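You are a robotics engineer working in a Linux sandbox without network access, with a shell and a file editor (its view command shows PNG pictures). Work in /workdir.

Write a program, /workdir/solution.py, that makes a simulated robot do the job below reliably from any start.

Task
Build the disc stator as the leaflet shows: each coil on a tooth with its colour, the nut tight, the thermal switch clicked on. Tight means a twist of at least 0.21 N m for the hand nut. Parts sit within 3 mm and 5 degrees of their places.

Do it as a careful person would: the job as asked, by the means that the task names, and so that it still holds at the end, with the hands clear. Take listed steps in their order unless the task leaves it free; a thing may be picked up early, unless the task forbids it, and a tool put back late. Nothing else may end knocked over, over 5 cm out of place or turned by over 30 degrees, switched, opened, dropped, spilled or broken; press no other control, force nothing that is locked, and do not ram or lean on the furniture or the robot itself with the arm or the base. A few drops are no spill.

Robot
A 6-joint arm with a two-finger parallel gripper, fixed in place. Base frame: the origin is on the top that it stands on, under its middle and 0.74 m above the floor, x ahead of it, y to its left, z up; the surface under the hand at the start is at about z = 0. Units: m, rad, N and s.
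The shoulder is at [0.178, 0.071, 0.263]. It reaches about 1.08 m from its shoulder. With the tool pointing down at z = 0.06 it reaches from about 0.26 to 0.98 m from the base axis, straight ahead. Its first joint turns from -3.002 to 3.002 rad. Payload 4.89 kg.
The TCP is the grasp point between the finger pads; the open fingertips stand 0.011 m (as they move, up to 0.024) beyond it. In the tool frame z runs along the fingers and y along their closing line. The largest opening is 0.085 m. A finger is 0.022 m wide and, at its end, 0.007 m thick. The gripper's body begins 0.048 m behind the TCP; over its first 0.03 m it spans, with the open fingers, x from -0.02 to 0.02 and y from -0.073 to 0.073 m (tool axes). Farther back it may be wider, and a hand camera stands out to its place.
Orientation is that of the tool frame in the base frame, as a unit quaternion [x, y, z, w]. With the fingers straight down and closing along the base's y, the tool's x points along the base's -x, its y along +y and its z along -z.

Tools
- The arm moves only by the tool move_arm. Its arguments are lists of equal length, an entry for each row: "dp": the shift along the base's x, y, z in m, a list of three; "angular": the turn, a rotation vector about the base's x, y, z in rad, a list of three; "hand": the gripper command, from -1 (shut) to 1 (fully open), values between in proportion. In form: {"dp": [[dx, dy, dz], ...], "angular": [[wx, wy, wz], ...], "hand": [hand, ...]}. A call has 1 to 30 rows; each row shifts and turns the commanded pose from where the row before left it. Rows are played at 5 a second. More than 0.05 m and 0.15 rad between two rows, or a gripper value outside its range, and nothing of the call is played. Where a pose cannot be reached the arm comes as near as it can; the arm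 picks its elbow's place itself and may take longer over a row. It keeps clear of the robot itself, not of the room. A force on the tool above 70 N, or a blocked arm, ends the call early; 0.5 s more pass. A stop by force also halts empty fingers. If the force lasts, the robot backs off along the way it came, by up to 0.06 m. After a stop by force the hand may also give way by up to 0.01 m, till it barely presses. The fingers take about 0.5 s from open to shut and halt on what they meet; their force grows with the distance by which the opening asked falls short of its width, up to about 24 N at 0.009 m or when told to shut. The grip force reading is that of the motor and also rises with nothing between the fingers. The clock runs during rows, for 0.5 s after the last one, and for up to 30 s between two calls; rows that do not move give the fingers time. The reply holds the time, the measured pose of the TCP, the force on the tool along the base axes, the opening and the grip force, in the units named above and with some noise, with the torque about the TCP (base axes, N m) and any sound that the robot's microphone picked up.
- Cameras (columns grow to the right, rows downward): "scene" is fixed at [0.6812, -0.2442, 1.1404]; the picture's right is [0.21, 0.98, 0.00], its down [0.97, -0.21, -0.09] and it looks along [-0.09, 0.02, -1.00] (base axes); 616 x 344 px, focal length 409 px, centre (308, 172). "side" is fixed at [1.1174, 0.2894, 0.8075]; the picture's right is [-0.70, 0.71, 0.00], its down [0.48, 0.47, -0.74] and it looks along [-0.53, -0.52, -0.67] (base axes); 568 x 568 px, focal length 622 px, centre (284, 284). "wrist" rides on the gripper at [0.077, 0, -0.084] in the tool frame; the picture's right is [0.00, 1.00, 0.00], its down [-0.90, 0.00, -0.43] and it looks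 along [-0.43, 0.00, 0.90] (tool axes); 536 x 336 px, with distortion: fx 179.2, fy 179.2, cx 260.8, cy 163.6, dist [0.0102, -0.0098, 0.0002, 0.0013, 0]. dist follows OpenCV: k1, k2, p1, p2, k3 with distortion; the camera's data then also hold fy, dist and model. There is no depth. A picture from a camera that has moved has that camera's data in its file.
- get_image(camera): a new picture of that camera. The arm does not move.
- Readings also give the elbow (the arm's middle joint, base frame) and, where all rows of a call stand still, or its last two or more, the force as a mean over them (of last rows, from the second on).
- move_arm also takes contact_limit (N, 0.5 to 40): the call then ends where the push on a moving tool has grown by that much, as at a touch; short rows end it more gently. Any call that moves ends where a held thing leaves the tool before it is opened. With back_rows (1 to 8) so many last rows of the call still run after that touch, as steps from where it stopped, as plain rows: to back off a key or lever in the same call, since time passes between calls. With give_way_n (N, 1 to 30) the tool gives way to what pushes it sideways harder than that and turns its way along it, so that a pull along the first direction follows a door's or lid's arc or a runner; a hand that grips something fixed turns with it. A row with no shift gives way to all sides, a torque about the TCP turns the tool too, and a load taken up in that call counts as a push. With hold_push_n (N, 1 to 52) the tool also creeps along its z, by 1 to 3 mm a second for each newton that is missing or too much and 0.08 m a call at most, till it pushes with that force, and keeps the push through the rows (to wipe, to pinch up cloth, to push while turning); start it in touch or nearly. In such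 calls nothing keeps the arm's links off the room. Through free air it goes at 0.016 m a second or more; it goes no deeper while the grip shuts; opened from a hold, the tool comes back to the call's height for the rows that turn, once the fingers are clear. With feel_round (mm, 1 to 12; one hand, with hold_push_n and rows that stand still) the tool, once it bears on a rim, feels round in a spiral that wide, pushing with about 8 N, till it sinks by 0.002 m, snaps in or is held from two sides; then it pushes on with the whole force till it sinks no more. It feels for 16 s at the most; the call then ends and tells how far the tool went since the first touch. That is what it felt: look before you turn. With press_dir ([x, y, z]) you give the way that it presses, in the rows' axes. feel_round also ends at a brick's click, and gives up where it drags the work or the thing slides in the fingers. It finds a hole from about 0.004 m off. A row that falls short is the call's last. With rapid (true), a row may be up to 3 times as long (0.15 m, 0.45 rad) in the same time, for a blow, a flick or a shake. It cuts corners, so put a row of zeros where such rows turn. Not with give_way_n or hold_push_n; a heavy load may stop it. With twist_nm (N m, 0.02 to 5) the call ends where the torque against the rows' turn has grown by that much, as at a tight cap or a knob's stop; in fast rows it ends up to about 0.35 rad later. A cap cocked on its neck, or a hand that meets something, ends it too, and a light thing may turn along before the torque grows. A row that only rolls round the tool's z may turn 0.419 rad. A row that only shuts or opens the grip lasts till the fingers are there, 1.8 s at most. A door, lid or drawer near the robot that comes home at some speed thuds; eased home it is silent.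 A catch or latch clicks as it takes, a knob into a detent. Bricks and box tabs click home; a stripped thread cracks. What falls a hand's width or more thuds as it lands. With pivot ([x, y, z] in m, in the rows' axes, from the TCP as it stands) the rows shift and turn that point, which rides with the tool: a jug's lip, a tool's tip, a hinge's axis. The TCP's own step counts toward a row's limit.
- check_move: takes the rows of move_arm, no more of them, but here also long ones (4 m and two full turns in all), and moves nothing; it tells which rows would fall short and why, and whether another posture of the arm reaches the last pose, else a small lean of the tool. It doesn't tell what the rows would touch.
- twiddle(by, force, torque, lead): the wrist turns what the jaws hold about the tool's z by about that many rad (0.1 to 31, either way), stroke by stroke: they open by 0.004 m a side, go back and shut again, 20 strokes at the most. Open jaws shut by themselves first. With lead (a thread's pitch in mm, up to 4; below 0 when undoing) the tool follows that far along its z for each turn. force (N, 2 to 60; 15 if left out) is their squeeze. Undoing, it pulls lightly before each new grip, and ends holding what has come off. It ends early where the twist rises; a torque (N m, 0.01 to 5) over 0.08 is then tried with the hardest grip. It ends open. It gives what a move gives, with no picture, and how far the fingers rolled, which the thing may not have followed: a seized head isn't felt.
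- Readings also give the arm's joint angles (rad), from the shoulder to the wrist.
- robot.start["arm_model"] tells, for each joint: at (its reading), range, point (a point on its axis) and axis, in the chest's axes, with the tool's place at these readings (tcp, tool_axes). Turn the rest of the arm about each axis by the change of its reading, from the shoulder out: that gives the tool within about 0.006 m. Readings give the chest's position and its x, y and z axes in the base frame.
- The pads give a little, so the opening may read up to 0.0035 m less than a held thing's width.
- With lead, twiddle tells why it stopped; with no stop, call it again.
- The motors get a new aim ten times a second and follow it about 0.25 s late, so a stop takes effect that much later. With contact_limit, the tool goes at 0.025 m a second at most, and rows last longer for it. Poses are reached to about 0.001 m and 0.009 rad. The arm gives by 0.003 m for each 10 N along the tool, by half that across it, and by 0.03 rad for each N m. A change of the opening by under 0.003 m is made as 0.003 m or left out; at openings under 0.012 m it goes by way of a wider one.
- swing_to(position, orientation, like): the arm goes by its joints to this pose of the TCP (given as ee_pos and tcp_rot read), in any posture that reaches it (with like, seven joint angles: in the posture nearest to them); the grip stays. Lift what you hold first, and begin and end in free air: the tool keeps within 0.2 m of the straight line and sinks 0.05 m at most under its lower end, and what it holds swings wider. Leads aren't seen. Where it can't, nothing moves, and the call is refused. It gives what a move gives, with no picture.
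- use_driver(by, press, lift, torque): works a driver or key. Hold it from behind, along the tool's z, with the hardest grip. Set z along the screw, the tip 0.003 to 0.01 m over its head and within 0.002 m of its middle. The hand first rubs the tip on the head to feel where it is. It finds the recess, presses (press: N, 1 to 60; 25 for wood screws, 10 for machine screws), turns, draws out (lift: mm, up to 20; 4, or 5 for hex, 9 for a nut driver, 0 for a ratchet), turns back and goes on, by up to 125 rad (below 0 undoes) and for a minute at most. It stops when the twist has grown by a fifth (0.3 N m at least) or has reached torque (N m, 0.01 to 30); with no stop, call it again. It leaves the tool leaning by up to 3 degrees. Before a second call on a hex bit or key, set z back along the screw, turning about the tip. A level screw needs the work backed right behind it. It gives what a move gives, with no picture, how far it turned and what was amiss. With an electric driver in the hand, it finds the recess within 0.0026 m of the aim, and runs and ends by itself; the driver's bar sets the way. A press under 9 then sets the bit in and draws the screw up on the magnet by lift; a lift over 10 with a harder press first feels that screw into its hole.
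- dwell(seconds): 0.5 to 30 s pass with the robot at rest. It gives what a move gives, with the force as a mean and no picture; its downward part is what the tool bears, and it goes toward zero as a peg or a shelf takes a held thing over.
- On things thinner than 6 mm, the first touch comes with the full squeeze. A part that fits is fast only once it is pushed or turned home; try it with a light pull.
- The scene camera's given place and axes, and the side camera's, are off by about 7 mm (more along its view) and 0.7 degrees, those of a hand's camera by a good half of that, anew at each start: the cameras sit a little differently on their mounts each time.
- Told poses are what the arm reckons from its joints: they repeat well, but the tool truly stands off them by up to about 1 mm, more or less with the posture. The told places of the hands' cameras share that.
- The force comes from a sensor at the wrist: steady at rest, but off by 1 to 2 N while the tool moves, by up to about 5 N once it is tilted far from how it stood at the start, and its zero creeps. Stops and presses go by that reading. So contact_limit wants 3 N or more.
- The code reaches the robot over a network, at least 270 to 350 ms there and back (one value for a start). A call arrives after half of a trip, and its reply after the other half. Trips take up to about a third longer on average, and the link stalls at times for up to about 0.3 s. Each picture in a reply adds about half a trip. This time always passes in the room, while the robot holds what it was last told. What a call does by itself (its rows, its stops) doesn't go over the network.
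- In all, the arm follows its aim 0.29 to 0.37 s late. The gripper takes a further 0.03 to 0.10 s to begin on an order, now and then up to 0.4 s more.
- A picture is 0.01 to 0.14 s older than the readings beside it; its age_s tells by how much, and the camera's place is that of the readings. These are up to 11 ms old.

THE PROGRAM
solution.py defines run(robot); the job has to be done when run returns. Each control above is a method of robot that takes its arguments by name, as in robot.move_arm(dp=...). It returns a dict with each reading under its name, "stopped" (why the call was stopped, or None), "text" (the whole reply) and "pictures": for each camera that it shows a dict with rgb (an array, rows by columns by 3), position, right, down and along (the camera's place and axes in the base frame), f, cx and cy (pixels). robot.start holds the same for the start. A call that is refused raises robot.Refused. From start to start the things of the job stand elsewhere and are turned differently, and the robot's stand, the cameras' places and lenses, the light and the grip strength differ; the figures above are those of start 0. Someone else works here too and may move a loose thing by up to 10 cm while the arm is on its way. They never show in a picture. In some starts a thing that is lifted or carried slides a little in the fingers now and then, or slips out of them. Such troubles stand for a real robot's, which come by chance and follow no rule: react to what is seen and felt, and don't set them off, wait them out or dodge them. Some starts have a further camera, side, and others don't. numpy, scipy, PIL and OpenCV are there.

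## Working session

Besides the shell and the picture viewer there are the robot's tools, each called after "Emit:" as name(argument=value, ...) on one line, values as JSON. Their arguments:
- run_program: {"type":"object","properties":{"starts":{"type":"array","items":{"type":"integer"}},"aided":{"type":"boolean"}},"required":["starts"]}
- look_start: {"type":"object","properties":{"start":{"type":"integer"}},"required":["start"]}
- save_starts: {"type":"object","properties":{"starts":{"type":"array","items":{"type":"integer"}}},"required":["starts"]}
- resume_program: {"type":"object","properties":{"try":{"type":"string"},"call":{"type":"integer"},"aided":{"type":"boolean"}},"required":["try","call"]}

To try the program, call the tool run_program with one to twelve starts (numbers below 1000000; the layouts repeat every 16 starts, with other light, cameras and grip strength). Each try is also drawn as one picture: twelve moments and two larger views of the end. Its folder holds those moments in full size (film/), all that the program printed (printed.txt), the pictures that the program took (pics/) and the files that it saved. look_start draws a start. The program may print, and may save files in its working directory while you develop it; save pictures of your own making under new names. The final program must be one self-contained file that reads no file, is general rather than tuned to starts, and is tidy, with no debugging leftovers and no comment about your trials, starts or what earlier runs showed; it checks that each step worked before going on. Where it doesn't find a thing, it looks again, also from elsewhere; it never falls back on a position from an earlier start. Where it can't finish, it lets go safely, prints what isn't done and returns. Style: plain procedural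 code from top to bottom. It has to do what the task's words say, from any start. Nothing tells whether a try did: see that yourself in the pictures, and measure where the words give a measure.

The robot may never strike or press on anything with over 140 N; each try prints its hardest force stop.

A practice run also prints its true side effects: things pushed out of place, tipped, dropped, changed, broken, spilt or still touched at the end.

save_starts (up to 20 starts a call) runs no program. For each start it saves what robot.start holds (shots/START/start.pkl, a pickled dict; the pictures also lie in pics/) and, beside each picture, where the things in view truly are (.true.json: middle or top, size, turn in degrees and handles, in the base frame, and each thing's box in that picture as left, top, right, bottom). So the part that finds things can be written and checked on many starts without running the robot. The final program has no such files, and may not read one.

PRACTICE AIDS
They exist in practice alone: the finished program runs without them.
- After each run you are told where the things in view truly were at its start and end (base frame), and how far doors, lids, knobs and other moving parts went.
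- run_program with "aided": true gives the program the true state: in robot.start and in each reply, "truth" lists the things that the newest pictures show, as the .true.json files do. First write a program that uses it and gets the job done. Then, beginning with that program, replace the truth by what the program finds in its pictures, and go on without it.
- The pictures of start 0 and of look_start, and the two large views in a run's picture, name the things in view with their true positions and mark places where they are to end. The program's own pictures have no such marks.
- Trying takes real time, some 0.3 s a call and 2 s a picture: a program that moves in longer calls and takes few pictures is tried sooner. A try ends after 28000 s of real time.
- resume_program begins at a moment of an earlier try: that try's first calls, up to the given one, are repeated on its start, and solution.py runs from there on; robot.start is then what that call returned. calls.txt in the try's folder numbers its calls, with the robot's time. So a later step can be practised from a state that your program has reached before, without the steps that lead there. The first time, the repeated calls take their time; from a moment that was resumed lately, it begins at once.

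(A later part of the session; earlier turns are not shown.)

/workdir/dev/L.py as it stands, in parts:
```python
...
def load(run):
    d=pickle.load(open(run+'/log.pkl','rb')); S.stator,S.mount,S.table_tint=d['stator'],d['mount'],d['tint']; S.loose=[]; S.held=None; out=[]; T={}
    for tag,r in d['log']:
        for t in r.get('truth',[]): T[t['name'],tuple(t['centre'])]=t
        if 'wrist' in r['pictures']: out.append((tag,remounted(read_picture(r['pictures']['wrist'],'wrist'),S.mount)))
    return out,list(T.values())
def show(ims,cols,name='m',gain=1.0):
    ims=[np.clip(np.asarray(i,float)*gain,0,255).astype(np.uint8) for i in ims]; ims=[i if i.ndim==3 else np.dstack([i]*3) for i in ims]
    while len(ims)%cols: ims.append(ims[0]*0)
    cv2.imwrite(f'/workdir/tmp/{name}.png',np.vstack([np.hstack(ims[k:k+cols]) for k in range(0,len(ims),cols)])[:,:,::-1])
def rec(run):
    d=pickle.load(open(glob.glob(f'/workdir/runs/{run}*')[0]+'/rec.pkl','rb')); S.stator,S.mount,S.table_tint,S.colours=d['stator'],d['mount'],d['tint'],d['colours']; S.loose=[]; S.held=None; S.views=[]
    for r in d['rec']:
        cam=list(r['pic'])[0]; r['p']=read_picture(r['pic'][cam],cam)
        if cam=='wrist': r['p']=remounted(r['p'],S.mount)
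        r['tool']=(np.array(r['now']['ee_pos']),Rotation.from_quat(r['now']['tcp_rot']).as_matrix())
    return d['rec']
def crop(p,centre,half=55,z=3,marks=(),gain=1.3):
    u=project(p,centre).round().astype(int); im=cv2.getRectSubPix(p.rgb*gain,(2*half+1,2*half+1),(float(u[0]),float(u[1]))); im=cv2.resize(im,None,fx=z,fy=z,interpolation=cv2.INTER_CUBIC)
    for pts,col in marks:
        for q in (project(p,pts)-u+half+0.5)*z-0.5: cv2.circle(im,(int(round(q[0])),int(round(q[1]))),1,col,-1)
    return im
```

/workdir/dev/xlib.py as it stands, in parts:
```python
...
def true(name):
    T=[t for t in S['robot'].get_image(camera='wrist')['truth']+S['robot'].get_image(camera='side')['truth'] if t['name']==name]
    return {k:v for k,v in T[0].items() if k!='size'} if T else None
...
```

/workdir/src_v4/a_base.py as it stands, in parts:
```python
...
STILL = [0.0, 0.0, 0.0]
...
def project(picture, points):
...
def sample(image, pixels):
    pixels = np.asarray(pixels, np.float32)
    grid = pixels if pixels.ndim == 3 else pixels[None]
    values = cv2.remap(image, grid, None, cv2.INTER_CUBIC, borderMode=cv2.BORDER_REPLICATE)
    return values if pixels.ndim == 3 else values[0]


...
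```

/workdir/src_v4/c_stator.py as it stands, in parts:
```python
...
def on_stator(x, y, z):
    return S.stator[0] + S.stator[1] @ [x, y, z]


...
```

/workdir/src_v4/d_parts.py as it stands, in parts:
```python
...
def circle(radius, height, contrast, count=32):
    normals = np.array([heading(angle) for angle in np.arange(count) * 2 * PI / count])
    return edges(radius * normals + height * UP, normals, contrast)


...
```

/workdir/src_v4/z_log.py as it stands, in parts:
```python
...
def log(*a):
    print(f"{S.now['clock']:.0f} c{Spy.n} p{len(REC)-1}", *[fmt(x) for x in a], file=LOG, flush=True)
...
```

View /workdir/runs/050_start127/film.png

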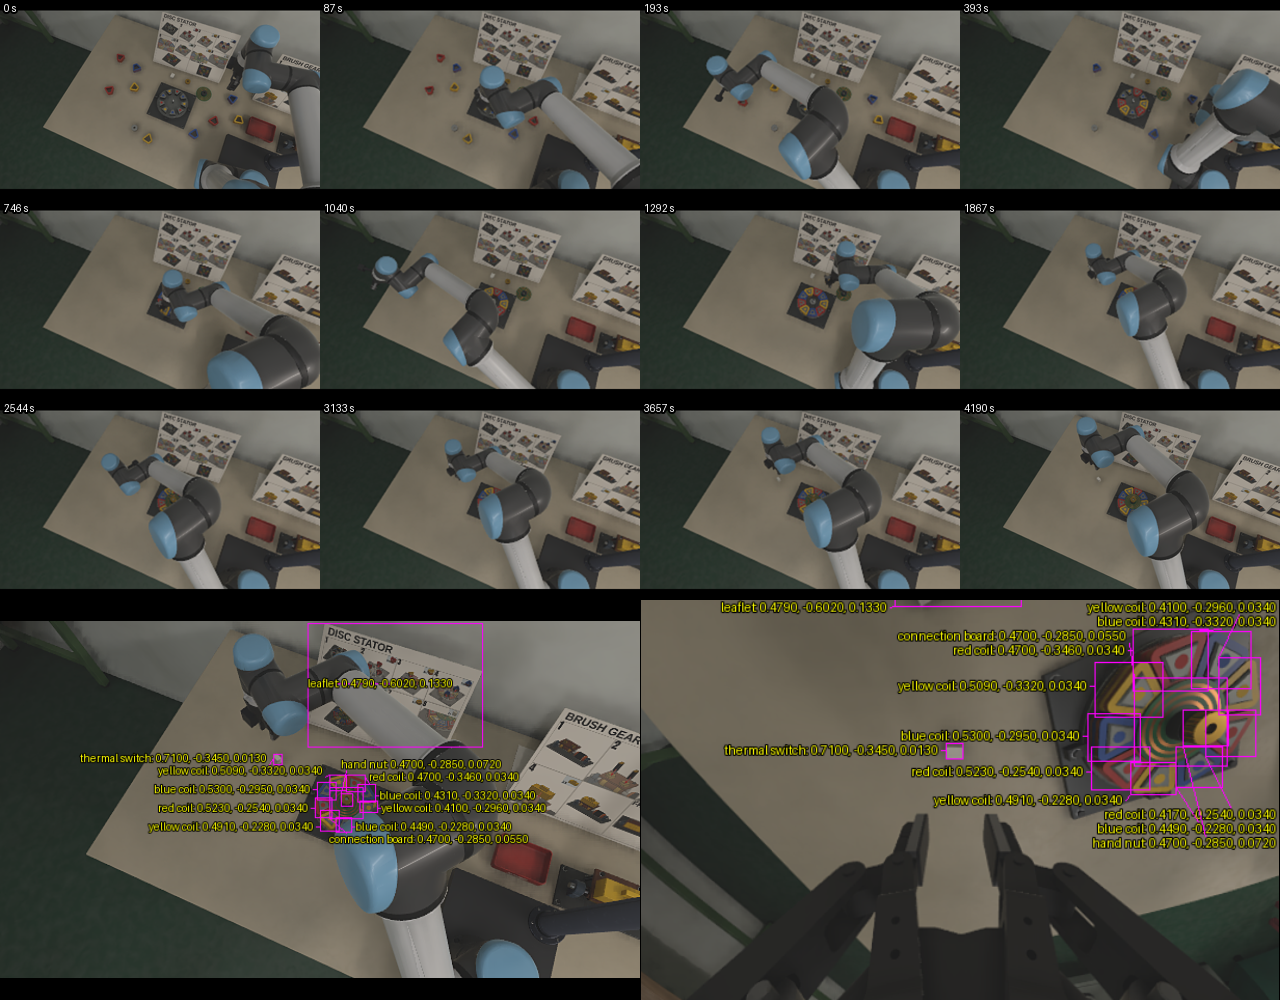

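```bash
cd /workdir/dev; cat L.py; cd ..; grep -h 'seated centre' runs/0{37,38,44,45,50}_*/log.txt | awk '{print $(NF-1), $NF}' | sort -n | awk '{printf "%s/%s ", $1, substr($2,1,1)}'; echo; grep -h 'seated connection' runs/0{37,38,44,45,50}_*/log.txt | awk '{print $(NF-1), $NF}' | sort -n | awk '{printf "%s/%s ", $1, substr($2,1,1)}'; echo;  grep -h 'seated thermal' runs/0{37,38,44,45,50}_*/log.txt | awk '{print $(NF-1), $NF}' | sort -n | awk '{printf "%s/%s ", $1, substr($2,1,1)}'
```

```text
import sys,pickle,time,glob; sys.path.insert(0,'../src')
def build(*names):
    src=''.join(open(f'/workdir/src/{n}.py').read() for n in names); g={'__name__':'sol'}; exec(compile(src,'sol','exec'),g); return g
G=build(*[f.split('/')[-1][:-3] for f in sorted(glob.glob('/workdir/src/[a-h]_*.py'))]); globals().update({k:v for k,v in G.items() if k!='__name__'})
np.set_printoptions(precision=3,suppress=True,linewidth=160)
RUNS=sorted(glob.glob('/workdir/runs/01[23]_*'))
S.wrist=1
def load(run):
    d=pickle.load(open(run+'/log.pkl','rb')); S.stator,S.mount,S.table_tint=d['stator'],d['mount'],d['tint']; S.loose=[]; S.held=None; out=[]; T={}
    for tag,r in d['log']:
        for t in r.get('truth',[]): T[t['name'],tuple(t['centre'])]=t
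        if 'wrist' in r['pictures']: out.append((tag,remounted(read_picture(r['pictures']['wrist'],'wrist'),S.mount)))
    return out,list(T.values())
def show(ims,cols,name='m',gain=1.0):
    ims=[np.clip(np.asarray(i,float)*gain,0,255).astype(np.uint8) for i in ims]; ims=[i if i.ndim==3 else np.dstack([i]*3) for i in ims]
    while len(ims)%cols: ims.append(ims[0]*0)
    cv2.imwrite(f'/workdir/tmp/{name}.png',np.vstack([np.hstack(ims[k:k+cols]) for k in range(0,len(ims),cols)])[:,:,::-1])
def rec(run):
    d=pickle.load(open(glob.glob(f'/workdir/runs/{run}*')[0]+'/rec.pkl','rb')); S.stator,S.mount,S.table_tint,S.colours=d['stator'],d['mount'],d['tint'],d['colours']; S.loose=[]; S.held=None; S.views=[]
    for r in d['rec']:
        cam=list(r['pic'])[0]; r['p']=read_picture(r['pic'][cam],cam)
        if cam=='wrist': r['p']=remounted(r['p'],S.mount)
        r['tool']=(np.array(r['now']['ee_pos']),Rotation.from_quat(r['now']['tcp_rot']).as_matrix())
    return d['rec']
def crop(p,centre,half=55,z=3,marks=(),gain=1.3):
    u=project(p,centre).round().astype(int); im=cv2.getRectSubPix(p.rgb*gain,(2*half+1,2*half+1),(float(u[0]),float(u[1]))); im=cv2.resize(im,None,fx=z,fy=z,interpolation=cv2.INTER_CUBIC)
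    for pts,col in marks:
        for q in (project(p,pts)-u+half+0.5)*z-0.5: cv2.circle(im,(int(round(q[0])),int(round(q[1]))),1,col,-1)
    return im
0/T 0.02083/T 0.02083/T 0.04167/T 0.04167/T 0.0625/T 0.0625/T 0.0625/T 0.0625/T 0.0625/T 0.08333/T 0.08333/T 0.08333/T 0.08333/T 0.08333/T 0.08333/T 0.08333/T 0.08333/T 0.08333/T 0.08333/T 0.1042/T 0.1042/T 0.1042/T 0.1042/T 0.1042/T 0.1042/T 0.1042/T 0.1042/T 0.1042/T 0.1042/T 0.1042/T 0.1042/T 0.125/T 0.125/T 0.125/T 0.125/T 0.125/T 0.125/T 0.125/T 0.125/T 0.125/T 0.125/T 0.125/T 0.1458/T 0.1458/T 0.1458/T 0.1458/T 0.1458/T 0.1667/T 0.1667/T 0.1667/T 0.1667/T 0.1875/T 0.1875/T 0.1875/T 0.1875/T 0.1875/T 0.1875/T 0.1875/T 0.2083/T 0.375/T 0.3958/T 0.5/T 0.5417/T 0.5833/T 0.5833/T 0.6042/T 0.6042/T 0.6042/T 0.6042/T 0.6042/T 0.625/T 0.625/T 0.6458/T 0.6458/T 0.6458/T 0.6458/T 0.6667/T 0.6667/T 0.6875/T 0.6875/T 0.6875/T 0.6875/T 0.6875/T 0.6875/T 0.7083/T 0.7083/T 0.7083/T 0.7083/T 0.7083/T 0.7083/T 0.7292/T 0.7292/T 0.7292/T 0.7292/T 0.7292/T 0.7292/T 0.7292/T 0.7292/T 0.7292/T 0.7292/T 0.75/T 0.75/T 0.75/T 0.75/T 0.75/T 0.7708/T 0.7708/T 0.7708/T 0.7708/T 0.7708/T 0.7917/T 0.7917/T 0.8125/T 0.8125/T 0.8125/T 0.8125/T 0.8333/T 0.8333/T 
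0.05357/F 0.0625/F 0.0625/F 0.07143/F 0.07143/F 0.07143/F 0.07143/F 0.07143/F 0.08036/F 0.08036/F 0.08036/F 0.08036/F 0.08036/F 0.08036/F 0.08036/F 0.08036/F 0.08036/F 0.08036/F 0.08036/F 0.08929/F 0.08929/F 0.08929/F 0.08929/F 0.08929/F 0.08929/F 0.08929/F 0.08929/F 0.08929/F 0.09821/F 0.09821/F 0.09821/F 0.09821/F 0.09821/F 0.09821/F 0.1071/F 0.1071/F 0.1071/F 0.1071/F 0.1071/F 0.1071/F 0.1071/F 0.1071/F 0.1161/F 0.1161/F 0.1161/F 0.1161/F 0.1161/F 0.1161/F 0.1161/F 0.125/F 0.125/F 0.125/F 0.125/F 0.125/F 0.125/F 0.1339/F 0.1339/F 0.1339/F 0.1339/F 0.1339/F 0.1429/F 0.1429/F 0.6875/T 0.7321/T 0.7321/T 0.7411/T 0.7411/T 0.7411/T 0.75/T 0.75/T 0.7679/T 0.7768/T 0.7768/T 0.7946/T 0.7946/T 0.7946/T 0.7946/T 0.8036/T 0.8036/T 0.8036/T 0.8036/T 0.8125/T 0.8125/T 0.8125/T 0.8214/T 0.8214/T 0.8214/T 0.8304/T 0.8304/T 0.8304/T 0.8304/T 0.8393/T 0.8393/T 0.8393/T 0.8393/T 0.8393/T 0.8482/T 0.8482/T 0.8482/T 0.8571/T 0.8571/T 0.8571/T 0.8571/T 0.8661/T 0.8661/T 0.8661/T 0.875/T 0.875/T 0.875/T 0.875/T 0.875/T 0.8839/T 0.8929/T 0.9018/T 0.9018/T 0.9018/T 0.9107/T 0.9107/T 0.9375/T 
0.1/T 0.125/T 0.15/T 0.15/T 0.15/T 0.15/T 0.15/T 0.15/T 0.15/T 0.15/T 0.15/T 0.15/T 0.15/T 0.15/T 0.15/T 0.15/T 0.15/T 0.15/T 0.15/T 0.15/T 0.15/T 0.15/T 0.15/T 0.15/T 0.15/T 0.15/T 0.15/T 0.15/T 0.15/T 0.175/T 0.175/T 0.175/T 0.175/T 0.175/T 0.175/T 0.175/T 0.175/T 0.175/T 0.175/T 0.175/T 0.175/T 0.175/T 0.175/T 0.175/T 0.175/T 0.175/T 0.175/T 0.175/T 0.2/T 0.2/T 0.2/T 0.2/T 0.2/T 0.2/T 0.2/T 0.2/T 0.2/T 0.225/T 0.225/T 0.25/T 0.25/T 0.25/T 0.275/T 0.275/T 0.275/T 0.3/T 0.3/T 0.3/T 0.3/T 0.325/T 0.325/T 0.325/T 0.325/T 0.35/T 0.35/T 0.35/T 0.35/T 0.425/T 0.925/T 1/T 1/T 1/T 1/T 1/T 1/T 1/T 1/T 1/T 1/T 1/T 1/T 1/T 1/T 1/T 1/T 1/T 1/T 1/T 1/T 1/T 1/T 1/T 1/T 1/T 1/T 1/T 1/T 1/T 1/T 1/T 1/T 1/T 1/T 1/T 1/T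 1/T 1/T 1/T 1/T 1.025/T 1.025/T 1.025/T 1.025/T 1.025/T 1.025/T 1.05/T 1.05/T 1.05/T 1.05/T 1.075/T 1.075/T 1.125/T 1.15/T 
```

```bash
cd /workdir; python3 - <<'E'
import glob,re,collections,numpy as np
D=collections.defaultdict(list)
for f in sorted(glob.glob('runs/0[345][0-9]_*/log.txt')):
    if f[5:8] not in ('037','038','044','045','050'): continue
    for l in open(f):
        m=re.match(r'\d+ c\d+ p(\d+) seated (.*?) \[(.*?)\] (\S+) (\w+)',l)
        if m:
            d=np.array([float(x) for x in m[3].split()]); D[m[2]].append((float(m[4]),np.hypot(*d[:2]),m[5]=='True',f[5:-8],m[1]))
for k,v in D.items():
    ok=[x for x in v if x[2] and x[1]<2.5]
    print(k,len(v),np.histogram([x[0] for x in ok],np.arange(0,1.25,0.05))[0].tolist())
    print('   ',[(round(x[0],2),round(x[1],1),x[3],x[4]) for x in sorted(ok) if 0.22<x[0]<0.6][:40])
E
cd dev; python3 - <<'E'
from L import *
R=rec('050_start127')
c=on_stator(0,0,0.046)
show([crop(R[i]['p'],c,35,5,gain=2.2) for i in (64,67,122,144)],4)
print([ (i,R[i]['by']) for i in range(143,148)])
E
```

```text
red coil 729 [0, 0, 0, 0, 0, 0, 0, 0, 0, 0, 0, 0, 0, 0, 0, 0, 3, 17, 83, 124, 133, 0, 0, 0]
    []
yellow coil 753 [0, 0, 0, 0, 0, 0, 0, 0, 0, 0, 0, 0, 0, 0, 0, 0, 6, 31, 106, 159, 79, 0, 0, 0]
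    []
blue coil 744 [0, 0, 0, 0, 0, 0, 0, 0, 0, 0, 0, 0, 0, 0, 0, 0, 0, 0, 11, 67, 286, 0, 0, 0]
    []
centre bush 119 [3, 0, 3, 0, 0, 0, 0, 2, 0, 0, 2, 2, 11, 8, 16, 12, 6, 0, 0, 0, 0, 0, 0, 0]
    [(0.38, np.float64(0.2), '050_start127', '67'), (0.4, np.float64(0.5), '050_start127', '122'), (0.5, np.float64(0.3), '050_start127', '144'), (0.54, np.float64(0.6), '038_start95', '77'), (0.58, np.float64(0.4), '044_start103', '55'), (0.58, np.float64(1.1), '050_start134', '55')]
connection board 119 [0, 0, 0, 0, 0, 0, 0, 0, 0, 0, 0, 0, 0, 1, 5, 9, 22, 14, 6, 0, 0, 0, 0, 0]
    []
hand nut 349 [0, 0, 0, 0, 0, 0, 0, 0, 0, 0, 0, 0, 1, 1, 6, 21, 21, 44, 18, 0, 0, 0, 0, 0]
    []
thermal switch 133 [0, 0, 28, 17, 0, 1, 0, 0, 0, 0, 0, 0, 0, 0, 0, 0, 0, 0, 1, 0, 46, 6, 2, 0]
    [(0.28, np.float64(2.4), '037_start84', '116')]
[(143, ['look_at', 'examine', 'look_for', 'fetch']), (144, ['look_at', 'free_seats', 'fit_next', 'fit_all']), (145, ['look_at', 'free_seats', 'fit_next', 'fit_all']), (146, ['pick', 'fetch', 'fit_next', 'fit_all']), (147, ['measure_slide', 'bring_over', 'slide_on', 'fit_next'])]
```

View /workdir/tmp/m.png

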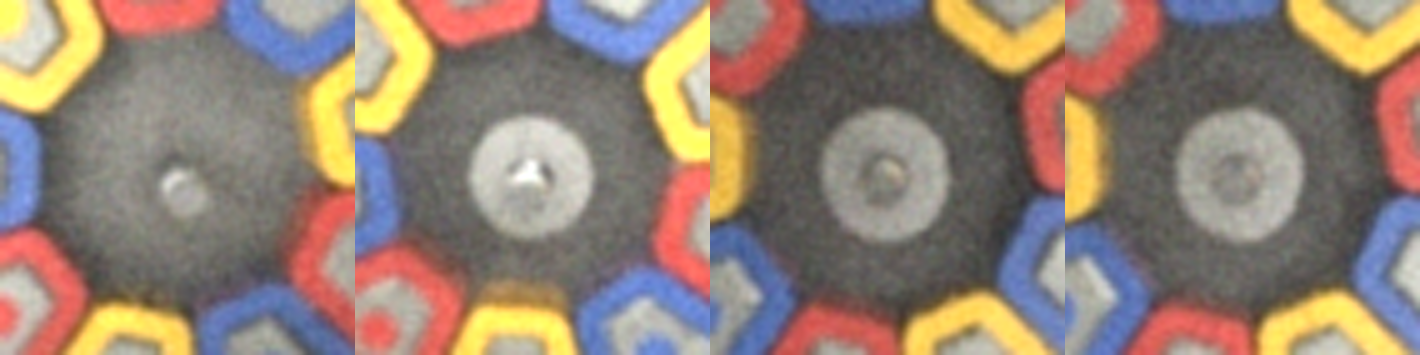

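```bash
cd /workdir/dev; python3 - <<'E'
from L import *
import re
out=[]
for f in sorted(glob.glob('/workdir/runs/0[345][0-9]_*/log.txt')):
    run=f.split('/')[-2]
    if run[:3] not in ('037','038','044','045','050'): continue
    L=[re.match(r'\d+ c\d+ p(\d+) seated centre bush \[(.*?)\] (\S+) (\w+)',l) for l in open(f)]; L=[m for m in L if m]
    if not L: continue
    R=rec(run+'/../'+run) if 0 else rec(run)
    for m in L:
        p=R[int(m[1])]['p']; c=on_stator(0,0,0.034)
        a,b=(sample(p.rgb,project(p,c+circle(r,0.012,STILL)[:,:3]))[:,1] for r in (0.0135,0.0205))
        out.append((float(m[3]),np.median(a/b),np.percentile(a/b,20),run))
for s in (0,1):
    v=np.array([o[1:3] for o in out if (o[0]>0.3)==s]); print(s,len(v),np.percentile(v,[0,5,50,95,100],axis=0).T)
E
python3 -c "
import json,collections
for s in (125,):
  for c in ('scene','side'):
    t=json.load(open(f'/workdir/shots/{s}/pics/000_{c}.true.json')); t=t if isinstance(t,list) else t.get('things',t); print(collections.Counter(x['name'] for x in t))"; grep -h 'examine' /workdir/runs/0{37,38,44,45,47,48,49,50}_*/log.txt | grep -v 'centre bush' | cut -c1-200 | head -30; grep -l 'examine centre' /workdir/runs/*/log.txt
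```

```text
0 60 [[0.983 1.002 1.022 1.033 1.043]
 [0.927 0.949 0.978 1.007 1.016]]
1 59 [[1.741 1.82  1.936 2.04  2.111]
 [1.65  1.707 1.835 1.95  1.976]]
Counter({'red coil': 3, 'yellow coil': 3, 'blue coil': 3, 'new carbon brush': 2, 'centre bush': 1, 'connection board': 1, 'hand nut': 1, 'thermal switch': 1, 'scrap tray': 1})
Counter({'red coil': 3, 'yellow coil': 3, 'blue coil': 3, 'new carbon brush': 2, 'centre bush': 1, 'connection board': 1, 'hand nut': 1, 'thermal switch': 1, 'scrap tray': 1})
484 c232 p54 examine yellow coil [0.7126 -0.1158 0.0245] ([0.7118 -0.1118 0.0227] [0.8763 0.4816 -0.0113]) 0.7604 (True True True True)
728 c345 p77 examine blue coil [0.401 -0.4459 0.0067] ([0.399 -0.4476 0.0121] [0.917 -0.3989 0.0063]) 0.5417 (True True False False)
794 c358 p81 examine blue coil [0.4 -0.4493 0.0277] ([0.401 -0.4453 0.0168] [-0.8995 0.4354 -0.0368]) 0.5521 (True True False True)
753 c420 p86 examine hand nut [0.4288 -0.3243 0.0675] ([0.4546 -0.307 0.0377] [-0.1982 -0.0437 0.9792]) 0.4219 (True True True True)
834 c442 p93 examine hand nut [0.5369 -0.4243 0.0314] ([0.5347 -0.3704 0.0642] [0.9918 -0.0377 0.1224]) 0.3073 (False False False False)
864 c452 p96 examine hand nut [0.5787 -0.3491 0.0385] ([0.5722 -0.3322 0.0408] [-0.0001 0.0359 0.9994]) 0.401 (True True True True)
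913 c465 p100 examine hand nut [0.4327 -0.3029 0.0434] ([0.4542 -0.3066 0.039] [-0.1381 -0.047 0.9893]) 0.4062 (True True True True)
950 c475 p103 examine hand nut [0.4071 -0.2876 0.0608] ([0.454 -0.3069 0.0389] [-0.1724 -0.0005 0.985]) 0.4219 (True True True True)
983 c487 p107 examine hand nut [-0.0059 -0.2237 0.0165] ([-0.0077 -0.2147 0.0508] [-0.9932 -0.0294 0.1122]) 0.2396 (False False False False)
1036 c504 p113 examine hand nut [0.5318 -0.1713 0.0684] ([0.5365 -0.2121 0.0216] [0.3563 0.9317 -0.0702]) 0.3958 (True True True True)
1118 c526 p120 examine hand nut [0.6118 -0.3809 0.0764] ([0.5738 -0.336 0.04] [-0.6634 0.7233 0.1914]) 0.4688 (False True True True)
1168 c539 p124 examine hand nut [0.559 -0.3631 0.0697] ([0.5722 -0.3319 0.0392] [0.0323 -0.0234 0.9992]) 0.4688 (True True True True)
1206 c549 p127 examine hand nut [0.4876 -0.3578 0.0887] ([0.4984 -0.3442 0.0424] [-0.9458 0.3237 0.0279]) 0.5312 (False False False False)
1252 c562 p131 examine hand nut [0.3782 -0.3415 0.0877] ([0.4543 -0.307 0.0411] [-0.2416 -0.0937 0.9658]) 0.4583 (True True True True)
1330 c584 p138 examine hand nut [0.5492 -0.3634 0.0255] ([0.5372 -0.3356 0.0498] [0.9415 0.3359 0.0273]) 0.5781 (True False True True)
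1496 c637 p155 examine hand nut [0.548 -0.2773 0.0753] ([0.5608 -0.2354 0.0419] [-0.738 0.674 0.0337]) 0.4115 (True True True True)
1532 c647 p158 examine hand nut [0.408 -0.2816 0.0411] ([0.4265 -0.2801 0.0536] [0.1185 0.9811 -0.1532]) 0.1562 (False False True False)
1604 c669 p165 examine hand nut [0.5369 -0.4232 0.0338] ([0.5439 -0.3883 0.0809] [-0.9987 0.0301 -0.0404]) 0.2135 (True False False True)
1634 c679 p168 examine hand nut [0.579 -0.3483 0.0386] ([0.5722 -0.3319 0.0403] [0.0048 0.0075 1.]) 0.401 (True True True True)
1684 c692 p172 examine hand nut [0.4337 -0.3026 0.0428] ([0.4541 -0.3068 0.0386] [-0.1249 -0.0556 0.9906]) 0.4062 (True True True True)
1722 c702 p175 examine hand nut [0.3972 -0.2954 0.072] ([0.4525 -0.3056 0.0394] [0.8824 0.2632 -0.3899]) 0.4844 (True True True True)
1758 c714 p179 examine hand nut [-0.0063 -0.2239 0.0147] ([-0.0076 -0.214 0.0498] [-0.9336 -0.1043 0.3427]) 0.2292 (False False False False)
1932 c762 p195 examine hand nut [0.5337 -0.3282 0.0669] ([0.5414 -0.3453 0.0421] [0.9444 0.3285 -0.0121]) 0.6042 (True False True True)
2111 c815 p212 examine hand nut [0.4052 -0.2786 0.0464] ([0.4012 -0.2752 0.0495] [0.7581 0.5329 0.3759]) 0.151 (True False False False)
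2192 c837 p219 examine hand nut [0.5358 -0.4194 0.039] ([0.536 -0.3747 0.0479] [0.9972 -0.0314 0.0686]) 0.276 (False False False False)
2223 c847 p222 examine hand nut [0.5424 -0.3752 0.0889] ([0.5356 -0.3743 0.0515] [0.9967 -0.0174 0.0792]) 0.3542 (False False False False)
2267 c860 p226 examine hand nut [0.3935 -0.2944 0.0759] ([0.4522 -0.3056 0.0392] [0.8955 0.2065 -0.3944]) 0.4792 (True True True True)
2306 c872 p230 examine hand nut [-0.0032 -0.224 0.0273] ([-0.012 -0.224 0.0619] [-0.054 0.9918 0.116]) 0.1979 (False False False False)
2420 c904 p241 examine hand nut [0.5775 -0.3553 0.066] ([0.572 -0.3318 0.0405] [0.0505 -0.0823 0.9953]) 0.4271 (True True True True)
2458 c914 p244 examine hand nut [0.4294 -0.2644 0.0174] ([0.4532 -0.3064 0.0403] [0.0187 -0.0445 0.9988]) 0.3802 (False True True True)
/workdir/runs/034_start65/log.txt
/workdir/runs/035_start58/log.txt
/workdir/runs/035_start63/log.txt
/workdir/runs/035_start65/log.txt
/workdir/runs/035_start73/log.txt
/workdir/runs/035_start74/log.txt
/workdir/runs/035_start75/log.txt
/workdir/runs/036_start58/log.txt
/workdir/runs/036_start60/log.txt
/workdir/runs/036_start65/log.txt
/workdir/runs/036_start74/log.txt
/workdir/runs/036_start75/log.txt
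/workdir/runs/036_start76/log.txt
/workdir/runs/040_start99/log.txt
/workdir/runs/050_start127/log.txtgrep: /workdir/runs/049_*/log.txt: No such file or directory
```

Emit:
look_start(start=125)

```text
clock: 0.0
ee_pos: [-0.1494, -0.3583, 0.378]
tcp_rot: [0.0, 1.0, 0.0, 0.0]
force: [0.0, 0.0, 0.0]
moment: [0.0, 0.0, 0.0]
opening: 0.0852
finger_force: 0.0
joint angles: [1.37, -1.639, 0.0, 1.463, -0.176, 1.571, 1.37]
elbow: [-0.031, -0.4141, 0.234]
chest position: [-0.0, -0.0, 0.2629]
chest axes: [[1.0, -0.0002, 0.0], [0.0002, 1.0, 0.0], [0.0, 0.0, 1.0]]
pictures: runs/052_start125/pics/000_scene.png, runs/052_start125/pics/000_wrist.png, runs/052_start125/pics/000_side.png
```

View /workdir/runs/052_start125/pics/000_side.png

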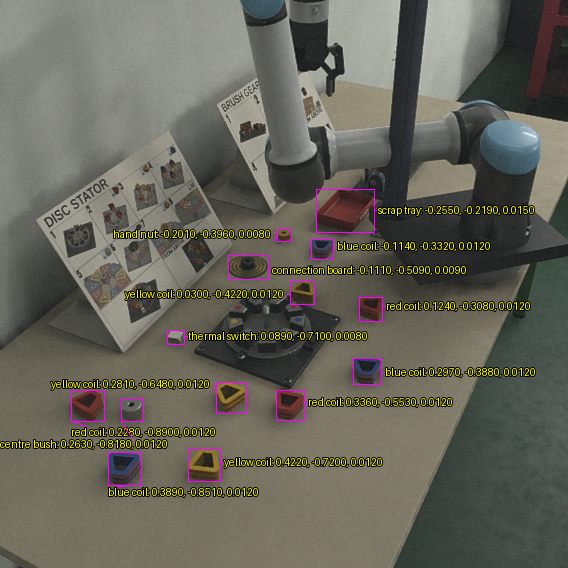

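View /workdir/runs/050_start125/film.png

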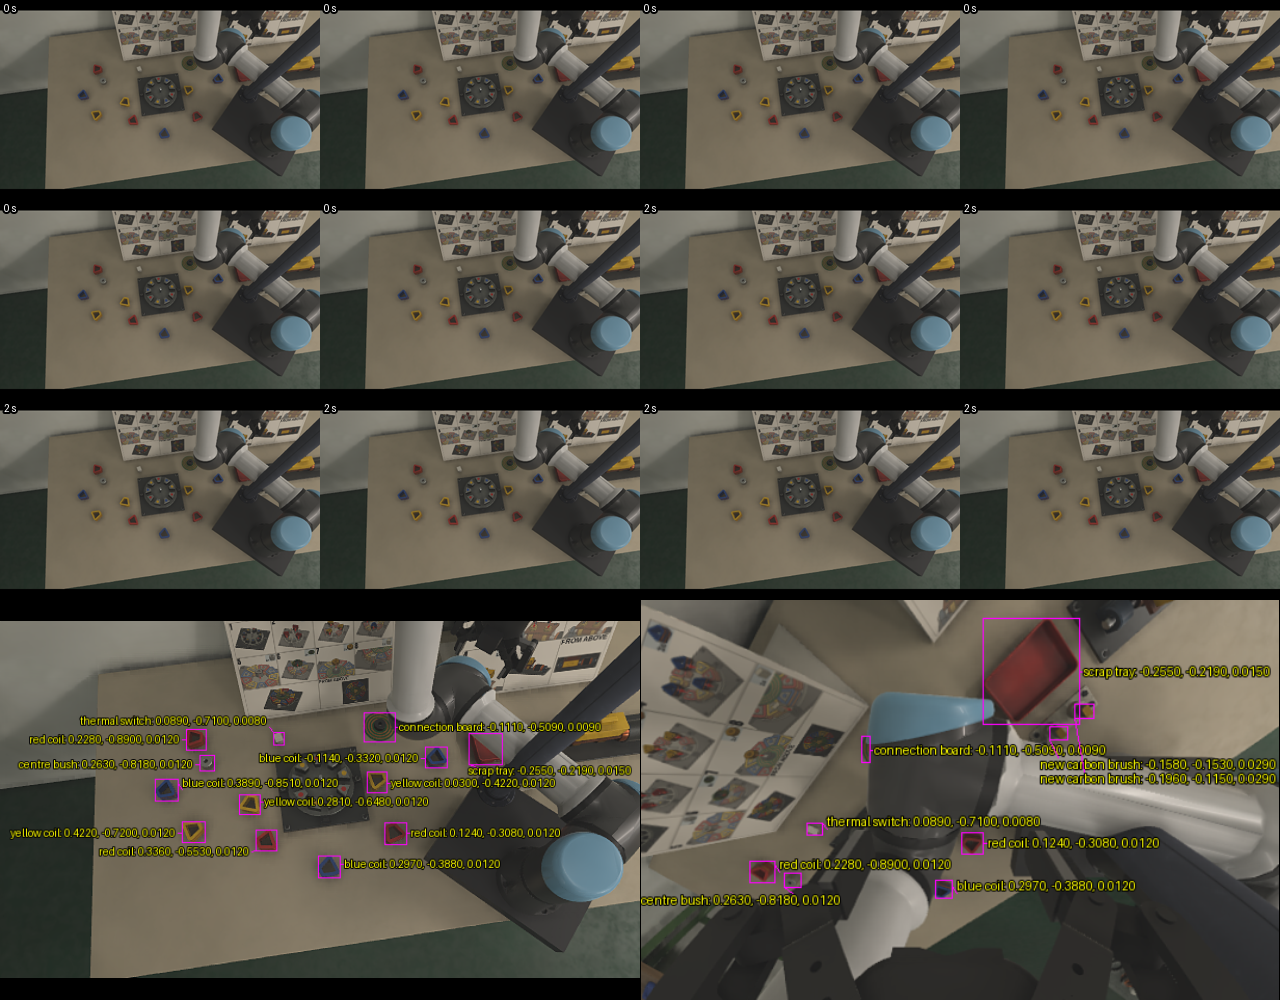

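```bash
cd /workdir; cat runs/050_start125/calls.txt | cut -c1-400; cat runs/050_start125/log.txt; ls runs | grep -E 'start(39|116|125)$'
```

```text
1 1.4 s move_arm
020_start39
022_start39
023_start39
024_start39
025_start39
026_start39
027_start39
028_start39
029_start39
045_start116
050_start125
052_start125
```

```bash
cd /workdir; for r in 026 027 028 029; do echo "== $r"; head -c 1500 runs/${r}_start39/printed.txt; echo; done; tail -40 runs/029_start39/solution.py | cut -c1-220
```

```text
== 026
ok [ 1.7  -1.59  1.45  1.7 ] [ 1.7  -1.59  0.    1.45 -0.14  1.57  1.7 ] [-0.02 -0.39  0.4 ] 1.1 None [-0.1  0.1 -0.5]
refused [ 1.77 -1.57  1.44  1.69] [ 0.01 -0.4   0.41]
refused [ 1.85 -1.56  1.43  1.68] [ 0.04 -0.4   0.41]
refused [ 1.93 -1.54  1.41  1.68] [ 0.06 -0.4   0.42]
refused [ 2.   -1.53  1.4   1.67] [ 0.09 -0.4   0.43]
[0.03, 0, 0] would fall short: row 1, 2, 3, 4, 5, 6, 7, 8 (row 1: the arm would meet the robot's body; short by 0.018 m and 0.0 rad; another posture of the arm reaches the last pose)
[0.03, 0, 0.03] would fall short: row 1, 2, 3, 4, 5, 6, 7, 8 (row 1: the arm would meet the robot's body; short by 0.024 m and 0.0 rad; another posture of the arm reaches the last pose)
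[0, 0, 0.03] every row is in reach
[-0.03, 0, 0.01] would fall short: row 1, 2, 3, 4, 5, 6, 7, 8 (row 1: the arm would meet the robot's body; short by 0.029 m and 0.0 rad; another posture of the arm reaches the last pose)

== 027
[-0.06 -0.38  0.38] [ 1.6  -1.64  0.    1.5  -0.14  1.57  1.6 ] ['2, the arm would meet th', '1, the arm would meet th', '4, the arm would meet th', '4, the arm would meet th', 'ok']
None
[-0.06 -0.38  0.43] [ 1.6  -1.53  0.    1.39 -0.14  1.57  1.6 ] ['2, the arm would meet th', '1, the arm would meet th', '4, the arm would meet th', '4, the arm would meet th', 'ok']
None
refused [-0.5  0.   1.2 -0.5] [ 0.53 -0.11  0.59]
[-0.06 -0.38  0.48] [ 1.6  -1.41  0.    1.25 -0.15  1.57  1.6 ] ['2, the arm would meet th', '1, the arm would meet th', '4, the arm would meet th', '4, the arm would meet th', 'ok']
None
[-0.06 -0.38  0.53] [ 1.6  -1.28  0.    1.1  -0.18  1.57  1.6 ] ['2, the arm would meet th', '1, the arm would meet th', '4, the arm would meet th', '4, the arm would meet th', '6  the arm would meet th']
None
refused [-0.5  0.   1.2 -0.5] [ 0.53 -0.11  0.59]
[-0.06 -0.38  0.58] [ 1.6  -1.15  0.    0.91 -0.23  1.57  1.6 ] ['3, the arm would meet th', '1, the arm would meet th', '4, the arm would meet th', '5, joint 3 at its end (1', '4, the arm would meet th']
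None
[-0.06 -0.38  0.63] [ 1.6  -0.98  0.    0.66 -0.32  1.57  1.6 ] ['3, the arm would meet th', '1, the arm would meet th', '4, the arm would meet th', '3, joint 3 at its end (1', '2, the arm would meet th']
None
refused [-0.5  0.   1.2 -0.5] [ 0.53 -0.11  0.59]
[-0.06 -0.38  0.68] [ 1.6  -0.74  0.    0.23 -0.51  1.57  1.6 ] ['3, the arm would meet th', '1, the arm would meet th', '4, the arm would meet th', '1, the
== 028
None [ -6.26 -38.26  45.82] [ 160. -146.    0.  131.  -14.  157.  160.] [ 0.1  0.2 -0.6] []
out of reach [ -1.41 -38.32  45.79] [ 173. -146.    0.  135.  -11.  157.  173.] [-0.1  0.3 -0.1] ["out of reach, approached as far as the arm can: row 2 (row 2: the arm would meet the robot's body; short by 0.041 m and 0.0 rad)"]
out of reach [ -1.08 -38.36  45.79] [ 174. -146.    0.  135.  -11.  157.  174.] [-0.5  0.2 -0.3] ["out of reach, approached as far as the arm can: row 1 (row 1: the arm would meet the robot's body; short by 0.042 m and 0.0 rad)"]
out of reach [ -0.78 -38.34  45.78] [ 175. -146.    0.  135.  -11.  157.  175.] [-0.3  0.1 -0.4] ["out of reach, approached as far as the arm can: row 1 (row 1: the arm would meet the robot's body; short by 0.042 m and 0.0 rad)"]
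out of reach [ -0.47 -38.26  45.78] [ 176. -146.    0.  135.  -11.  157.  176.] [-0.5  0.4  0. ] ["out of reach, approached as far as the arm can: row 1 (row 1: the arm would meet the robot's body; short by 0.042 m and 0.0 rad)"]
out of reach [ -0.36 -38.25  45.76] [ 176. -146.    0.  135.  -11.  157.  176.] [-0.2  0.1 -0.2] ["out of reach, approached as far as the arm can: row 1 (row 1: the arm would meet the robot's body; short by 0.044 m and 0.0 rad)"]
out of reach [ -0.37 -38.25  45.76] [ 176. -146.    0.  135.  -11.  157.  176.] [-0.2  0.  -0.2] ["out of reach, approached as far as the arm can: row 1 (row 1: the arm would meet the robot's body; short by 0.045 m and 0.0 rad)"]
[0.3, 0, 0] would fall short
== 029
ok [ 1.66 -1.3   1.    0.    1.57  1.6 ] [ 1.66 -1.3   0.    1.   -0.3   1.57  1.6 ] [-0.04 -0.44  0.51] None
ok [ 1.66 -1.15  0.75  0.    1.04  1.6 ] [ 1.66 -1.15  0.    0.75 -0.4   1.04  1.6 ] [-0.16 -0.46  0.59] None
ok [ 1.66 -1.    0.5   0.    0.5   1.6 ] [ 1.66 -0.99  0.    0.48 -0.5   0.51  1.6 ] [-0.25 -0.47  0.72] None
ok [ 1.66 -0.9   0.4  -0.79  0.5   1.6 ] [ 1.66 -0.9   0.    0.4   0.28  0.5   1.6 ] [-0.25 -0.4   0.86] None
ok [ 1.66 -0.8   0.3  -1.57  0.5   1.6 ] [ 1.66 -0.8   0.    0.3   1.06  0.5   1.6 ] [-0.25 -0.41  1.  ] None
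refused [ 1.66 -0.68  0.28 -1.57  0.5   1.6 ] [-0.26 -0.33  1.05]
refused [ 1.66 -0.57  0.27 -1.57  0.5   1.6 ] [-0.26 -0.26  1.1 ]
refused [ 1.66 -0.45  0.25 -1.57  0.5   1.6 ] [-0.27 -0.18  1.13]
refused [ 1.66 -0.33  0.23 -1.57  0.5   1.6 ] [-0.28 -0.09  1.15]
refused [ 1.66 -0.22  0.22 -1.57  0.5   1.6 ] [-0.29 -0.01  1.17]

    def __init__(self, r): self.r = r; self.start = r.start; self.Refused = r.Refused
    def __getattr__(self, name):
        def call(**k):
            rep = getattr(self.r, name)(**k); Spy.n += 1
            if name == 'get_image':
                import inspect
                REC.append(dict(pic=rep['pictures'], truth=rep.get('truth'), now={a: b for a, b in S.now.items() if a not in ('pictures', 'truth')}, held=None if S.held is None else dict(vars(S.held)), by=[f.function for
            elif name == 'move_arm' and (rep['stopped'] and not any(o in k for o in ('contact_limit', 'twist_nm', 'hold_push_n')) or 'heard' in rep['text'] or 'out of reach' in rep['text']):
                log('!!', rep['stopped'], [l for l in rep['text'].split('\n') if 'heard' in l or 'reach' in l], np.array(rep['ee_pos']))
            elif name == 'check_move' and rep.get('would fall short'): log('short', str(rep['would fall short'])[:150])
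            return rep
        return call
real_run = run
def run(robot):
    try:
        real_run(Spy(robot))
    finally:
        pickle.dump(dict(rec=REC, stator=S.stator, mount=S.mount, tint=S.table_tint, colours=S.colours), open('rec.pkl', 'wb'))

def run(robot):
    S.robot, S.now, S.opening, S.wrist = robot, robot.start, FULL_OPENING, 1
    S.held, S.loose, S.views, S.last_seen = None, [], [], None
    np.set_printoptions(precision=2)
    def sw(q):
        q1, q2, q3, dip, q5, q6 = q
        posture = np.array([q1, UPPER_ARM*np.sin(q2)+FOREARM*np.sin(q2+q3), UPPER_ARM*np.cos(q2)+FOREARM*np.cos(q2+q3), dip, q5, q6])
        position, axes = pose_of(np.array(posture))
        try:
            r = note(robot.swing_to(position=position.tolist(), orientation=Rotation.from_matrix(axes).as_quat().tolist(), like=joints_of(posture).tolist()))
            print('ok', np.array(q), np.round(r['joint angles'], 2), np.array(r['ee_pos']), r['stopped'])
            return True
        except robot.Refused as e:
            print('refused', np.array(q), position)
            return False
    way = [(1.6,-1.644,1.5,0,1.57,1.6), (1.66,-1.3,1.0,0,1.57,1.6), (1.66,-1.0,0.5,0,0.5,1.6), (1.66,-0.8,0.3,-1.57,0.5,1.6), (1.66, -0.1, 0.2, -1.57, 0.5, 1.6), (1.0, 0.0, 0.3, -1.57, 0.5, 1.0), (-0.5, 0, 0.6, -0.8, 1.5
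    fails = 0
    for a, b, n in zip(way, way[1:], (1, 2, 2, 6, 2, 3, 2)):
        for s in np.arange(1, n + 1) / n:
            fails += not sw(np.array(a) + s * (np.array(b) - a))
            if fails > 4: return
```

```bash
cd /workdir; for f in runs/03[456]_*/log.txt runs/040_start99/log.txt; do grep -H -A2 'examine centre' $f | grep -E 'examine centre|grip centre' | cut -c6-190 | head -5; done; echo; grep -h -E 'twiddle' runs/050_start129/log.txt; grep -c -E ' route | noview ' runs/050_*/log.txt; grep -h SETBACK runs/050_start1{24,26,28,29,30,31,32,33,34,35}/log.txt
```

```text
034_start65/log.txt:706 c397 p73 examine centre bush [0.4907 -0.3133 0.0017] ([0.4796 -0.293 0.0373] [-0.7199 0.5189 0.461]) 0.5208 (False True False)
034_start65/log.txt:742 c410 p77 examine centre bush [0.7277 -0.2647 0.0151] ([0.7266 -0.2637 0.0165] [0.3658 0.9302 -0.0298]) 0.5417 (True True True)
034_start65/log.txt:787 c430 p83 examine centre bush [0.4993 -0.1978 0.0249] ([0.5014 -0.1872 0.042] [0.6446 0.761 0.0727]) 0.4167 (False False False)
034_start65/log.txt:815 c440 p86 examine centre bush [0.5523 -0.2366 0.0251] ([0.5718 -0.2469 0.0418] [0.6158 0.7868 0.0408]) 0.3958 (False False False)
034_start65/log.txt:851 c453 p90 examine centre bush [0.7304 -0.2653 0.0225] ([0.7281 -0.2645 0.0187] [0.365 0.9307 -0.0237]) 0.5486 (True True True)
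035_start58/log.txt:859 c438 p85 examine centre bush [0.619 -0.2969 0.0382] ([0.636 -0.3074 0.0443] [-0.3785 -0.9247 0.0414]) 0.3177 (True True True False)
035_start58/log.txt:897 c448 p88 examine centre bush [0.577 -0.2986 0.0702] ([0.5164 -0.3336 0.0384] [-0.6668 0.7431 0.0564]) 0.4115 (True False False True)
035_start58/log.txt:945 c461 p92 examine centre bush [0.6196 -0.1942 0.0514] ([0.6051 -0.1951 0.0411] [-0.2497 -0.9557 0.1558]) 0.2969 (True True True True)
035_start58/log.txt:982 c471 p95 examine centre bush [0.8043 -0.2225 0.0167] ([0.8052 -0.2223 0.0178] [-0.4791 -0.8769 0.0379]) 0.5104 (True True True True)
035_start58/log.txt-1001 c480 p96 grip centre bush 0.0337 [-0.0002 -0.0001 -0.0002]
035_start63/log.txt:1002 c466 p90 examine centre bush [0.5595 -0.0053 0.0115] ([0.5569 -0.0133 0.0305] [0.9941 -0.0715 0.0818]) 0.3854 (True True True True)
035_start63/log.txt:1040 c479 p94 examine centre bush [0.5645 -0.0142 0.0299] ([0.5577 -0.014 0.0155] [0.1196 0.9926 0.0227]) 0.4271 (True True True True)
035_start63/log.txt:1073 c491 p98 examine centre bush [0.5568 -0.0179 0.0172] ([0.5583 -0.0151 0.0169] [-0.1076 -0.9925 0.0573]) 0.4531 (True True True True)
035_start63/log.txt-1091 c500 p99 grip centre bush 0.0341 [-0.0008 -0.0008 0.0004]
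035_start65/log.txt:775 c405 p79 examine centre bush [0.3468 -0.1013 0.0438] ([0.3459 -0.1074 0.0031] [0.4684 0.4758 0.7445]) 0.6198 (True True True True)
035_start73/log.txt:979 c470 p98 examine centre bush [0.5232 -0.2139 0.0182] ([0.5046 -0.2171 0.0404] [-0.2501 0.9675 0.0376]) 0.4583 (False False False True)
035_start73/log.txt:1016 c480 p101 examine centre bush [0.6074 -0.289 0.0229] ([0.5913 -0.2882 0.0417] [-0.0167 0.9987 -0.0474]) 0.349 (True True True True)
035_start73/log.txt:1061 c493 p105 examine centre bush [0.5475 -0.3472 0.0283] ([0.5249 -0.3478 0.049] [-0.8954 0.2133 0.3908]) 0.3073 (True False False False)
035_start73/log.txt:1098 c503 p108 examine centre bush [0.4697 -0.3371 0.0311] ([0.4691 -0.3328 0.0401] [0.6861 -0.7275 -0.002]) 0.401 (False True False True)
035_start73/log.txt:1141 c515 p112 examine centre bush [0.5366 -0.2807 0.0825] ([0.5885 -0.3083 0.042] [0.9155 -0.3348 0.2231]) 0.3958 (True True False True)
035_start74/log.txt:1244 c538 p104 examine centre bush [0.558 -0.2156 0.0325] ([0.5572 -0.216 0.0327] [-0.9971 -0.0017 0.076]) 0.4167 (False True True True)
035_start74/log.txt:1282 c548 p107 examine centre bush [0.5835 -0.2255 0.053] ([0.5921 -0.2265 0.0512] [0.3911 0.9198 0.0325]) 0.4219 (False False False False)
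035_start74/log.txt:1328 c561 p111 examine centre bush [0.7892 -0.3504 0.0196] ([0.7871 -0.349 0.0148] [-0.4957 -0.8685 0.0082]) 0.5521 (True True True True)
035_start74/log.txt-1346 c568 p112 grip centre bush 0.0337 [0.0005 -0.0003 -0.0002]
035_start75/log.txt:1255 c542 p115 examine centre bush [0.4553 -0.2103 0.0518] ([0.4567 -0.216 0.044] [0.9968 0.0789 -0.0137]) 0.4844 (True True True True)
036_start58/log.txt:1400 c573 p124 examine centre bush [0.5597 -0.1846 0.023] ([0.6086 -0.1964 0.0441] [0.3283 0.9442 -0.0288]) 0.2865 (True True True True)
036_start58/log.txt:1438 c583 p127 examine centre bush [0.592 -0.1935 0.0312] ([0.6043 -0.195 0.0392] [0.3331 0.9428 -0.012]) 0.3229 (True True True True)
036_start58/log.txt:1484 c596 p131 examine centre bush [0.7861 -0.2578 0.0155] ([0.7875 -0.2573 0.0207] [0.359 0.933 -0.0269]) 0.5417 (True True True True)
036_start58/log.txt-1505 c605 p132 grip centre bush 0.034 [-0.0003 -0.0007 -0.0006]
036_start60/log.txt:829 c412 p84 examine centre bush [0.4688 -0.3649 0.0144] ([0.4679 -0.332 0.0401] [-0.6145 0.7781 0.1297]) 0.401 (False True False True)
036_start60/log.txt:888 c425 p88 examine centre bush [0.5931 -0.3332 0.0037] ([0.5867 -0.3054 0.0411] [-0.9553 0.285 0.0785]) 0.3958 (False False True True)
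036_start60/log.txt:943 c437 p92 examine centre bush [0.4633 -0.3808 0.0008] ([0.4693 -0.3305 0.0404] [-0.566 0.7818 0.2617]) 0.4271 (False True False True)
036_start60/log.txt:1032 c456 p98 examine centre bush [0.5934 -0.2065 0.0733] ([0.5512 -0.1932 0.0405] [0.3222 0.9344 -0.1517]) 0.3542 (True True True True)
036_start60/log.txt:1077 c466 p101 examine centre bush [0.5519 -0.1944 0.0234] ([0.5511 -0.1933 0.0231] [0.389 0.9196 0.0541]) 0.3125 (True True True True)
036_start65/log.txt:1368 c562 p120 examine centre bush [0.5012 -0.2958 0.0416] ([0.4815 -0.2935 0.0359] [0.5354 0.8432 -0.0491]) 0.3854 (False True False True)
036_start65/log.txt:1407 c572 p123 examine centre bush [0.7319 -0.2657 0.0169] ([0.7341 -0.2667 0.0204] [0.2712 0.9585 -0.0878]) 0.5208 (True True True True)
036_start65/log.txt-1432 c580 p124 grip centre bush 0.0336 [0.0003 -0.0002 0.0006]
036_start74/log.txt:1049 c443 p92 examine centre bush [0.5851 -0.1923 0.0356] ([0.5976 -0.1914 0.0193] [0.3089 0.9445 0.1114]) 0.3281 (True True True True)
036_start74/log.txt:1096 c453 p95 examine centre bush [0.7827 -0.2254 0.0132] ([0.7842 -0.2255 0.0187] [0.2434 0.9698 -0.0157]) 0.4948 (True True True True)
036_start74/log.txt-1122 c460 p96 grip centre bush 0.034 [-0.0003 0.0011 -0.0002]
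036_start75/log.txt:1899 c727 p167 examine centre bush [0.5272 -0.1969 0.0411] ([0.4971 -0.1916 0.0441] [0.2109 0.9772 -0.0264]) 0.2969 (True True True True)
036_start75/log.txt:1938 c737 p170 examine centre bush [0.7042 -0.2548 0.01] ([0.708 -0.2546 0.0231] [0.249 0.9683 -0.0175]) 0.4635 (True True True True)
036_start75/log.txt-1957 c744 p171 grip centre bush 0.0336 [0. -0.0001 -0.0001]
036_start76/log.txt:1573 c610 p138 examine centre bush [0.4844 -0.3435 0.0487] ([0.4685 -0.3318 0.0407] [-0.6408 0.7622 0.0922]) 0.4167 (True True False True)
036_start76/log.txt:1622 c623 p142 examine centre bush [0.4837 -0.3573 0.0251] ([0.4834 -0.3445 0.0435] [-0.8133 0.5516 -0.1851]) 0.5104 (True False True False)
036_start76/log.txt:1661 c633 p145 examine centre bush [0.4853 -0.3312 0.0664] ([0.4688 -0.3329 0.0419] [-0.7187 0.6948 0.0275]) 0.4948 (True True False True)
036_start76/log.txt:1726 c649 p150 examine centre bush [0.4907 -0.3499 0.0306] ([0.4674 -0.3324 0.0447] [0.6747 0.7357 -0.0584]) 0.4635 (True True True False)
036_start76/log.txt:1868 c696 p165 examine centre bush [0.4843 -0.3431 0.0488] ([0.4827 -0.3447 0.0409] [0.5566 0.8296 -0.0432]) 0.4323 (False True True False)
040_start99/log.txt:723 c61 p19 examine centre bush [0.9214 -0.4106 0.0222] ([0.927 -0.3987 0.0204] [-0.96 0.2752 -0.0511]) 0.125 (True False False False)
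040_start99/log.txt:746 c71 p22 examine centre bush [1.1054 -0.3361 0.0504] ([1.1267 -0.3541 0.0228] [0.0368 0.9979 -0.0535]) 0.2969 (True False False False)
040_start99/log.txt:781 c83 p26 examine centre bush [0.5672 -0.1931 0.0685] ([0.5508 -0.1909 0.0481] [0.334 0.9004 -0.2788]) 0.349 (True True True True)
040_start99/log.txt:821 c93 p29 examine centre bush [0.6589 -0.196 0.0683] ([0.6133 -0.1883 0.013] [0.0385 0.9872 0.1549]) 0.3802 (True True True True)
040_start99/log.txt:864 c106 p33 examine centre bush [0.3972 -0.3325 0.0693] ([0.4141 -0.312 0.0621] [-0.6619 0.7467 0.0663]) 0.2917 (True True True True)

886 c406 p85 twiddle 0.3 None 13 () (-0.05 -0.12 -0.03) [-0.17 0.17 -3.17]
943 c409 p85 twiddle 0.3 None 13 () (-0.01 -0.06 -0.05) [-0.17 -0.03 -3.57]
1023 c412 p85 twiddle 0.3 None 13 () (-0.07 -0.03 -0.01) [-0.17 0.07 -2.47]
1038 c414 p85 twiddle 0.3 the twist at the wrist rose to the torque asked for 0 () (-0.08 -0.04 -0.02) [-0.4662 -0.1273 -0.0686]
runs/050_start124/log.txt:0
runs/050_start125/log.txt:0
runs/050_start126/log.txt:0
runs/050_start127/log.txt:0
runs/050_start128/log.txt:0
runs/050_start129/log.txt:0
runs/050_start130/log.txt:0
runs/050_start131/log.txt:0
runs/050_start132/log.txt:0
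runs/050_start133/log.txt:0
runs/050_start134/log.txt:0
runs/050_start135/log.txt:0
108 c56 p16 SETBACK the red coil slipped out of the fingers
334 c197 p39 SETBACK the blue coil slipped out of the fingers
593 c351 p65 SETBACK the hand nut slipped out of the fingers
648 c384 p70 SETBACK the hand nut slipped out of the fingers
843 c466 p90 SETBACK the hand nut is upside down
890 c491 p94 SETBACK the hand nut slipped out of the fingers
168 c93 p21 SETBACK the red coil slipped out of the fingers
```

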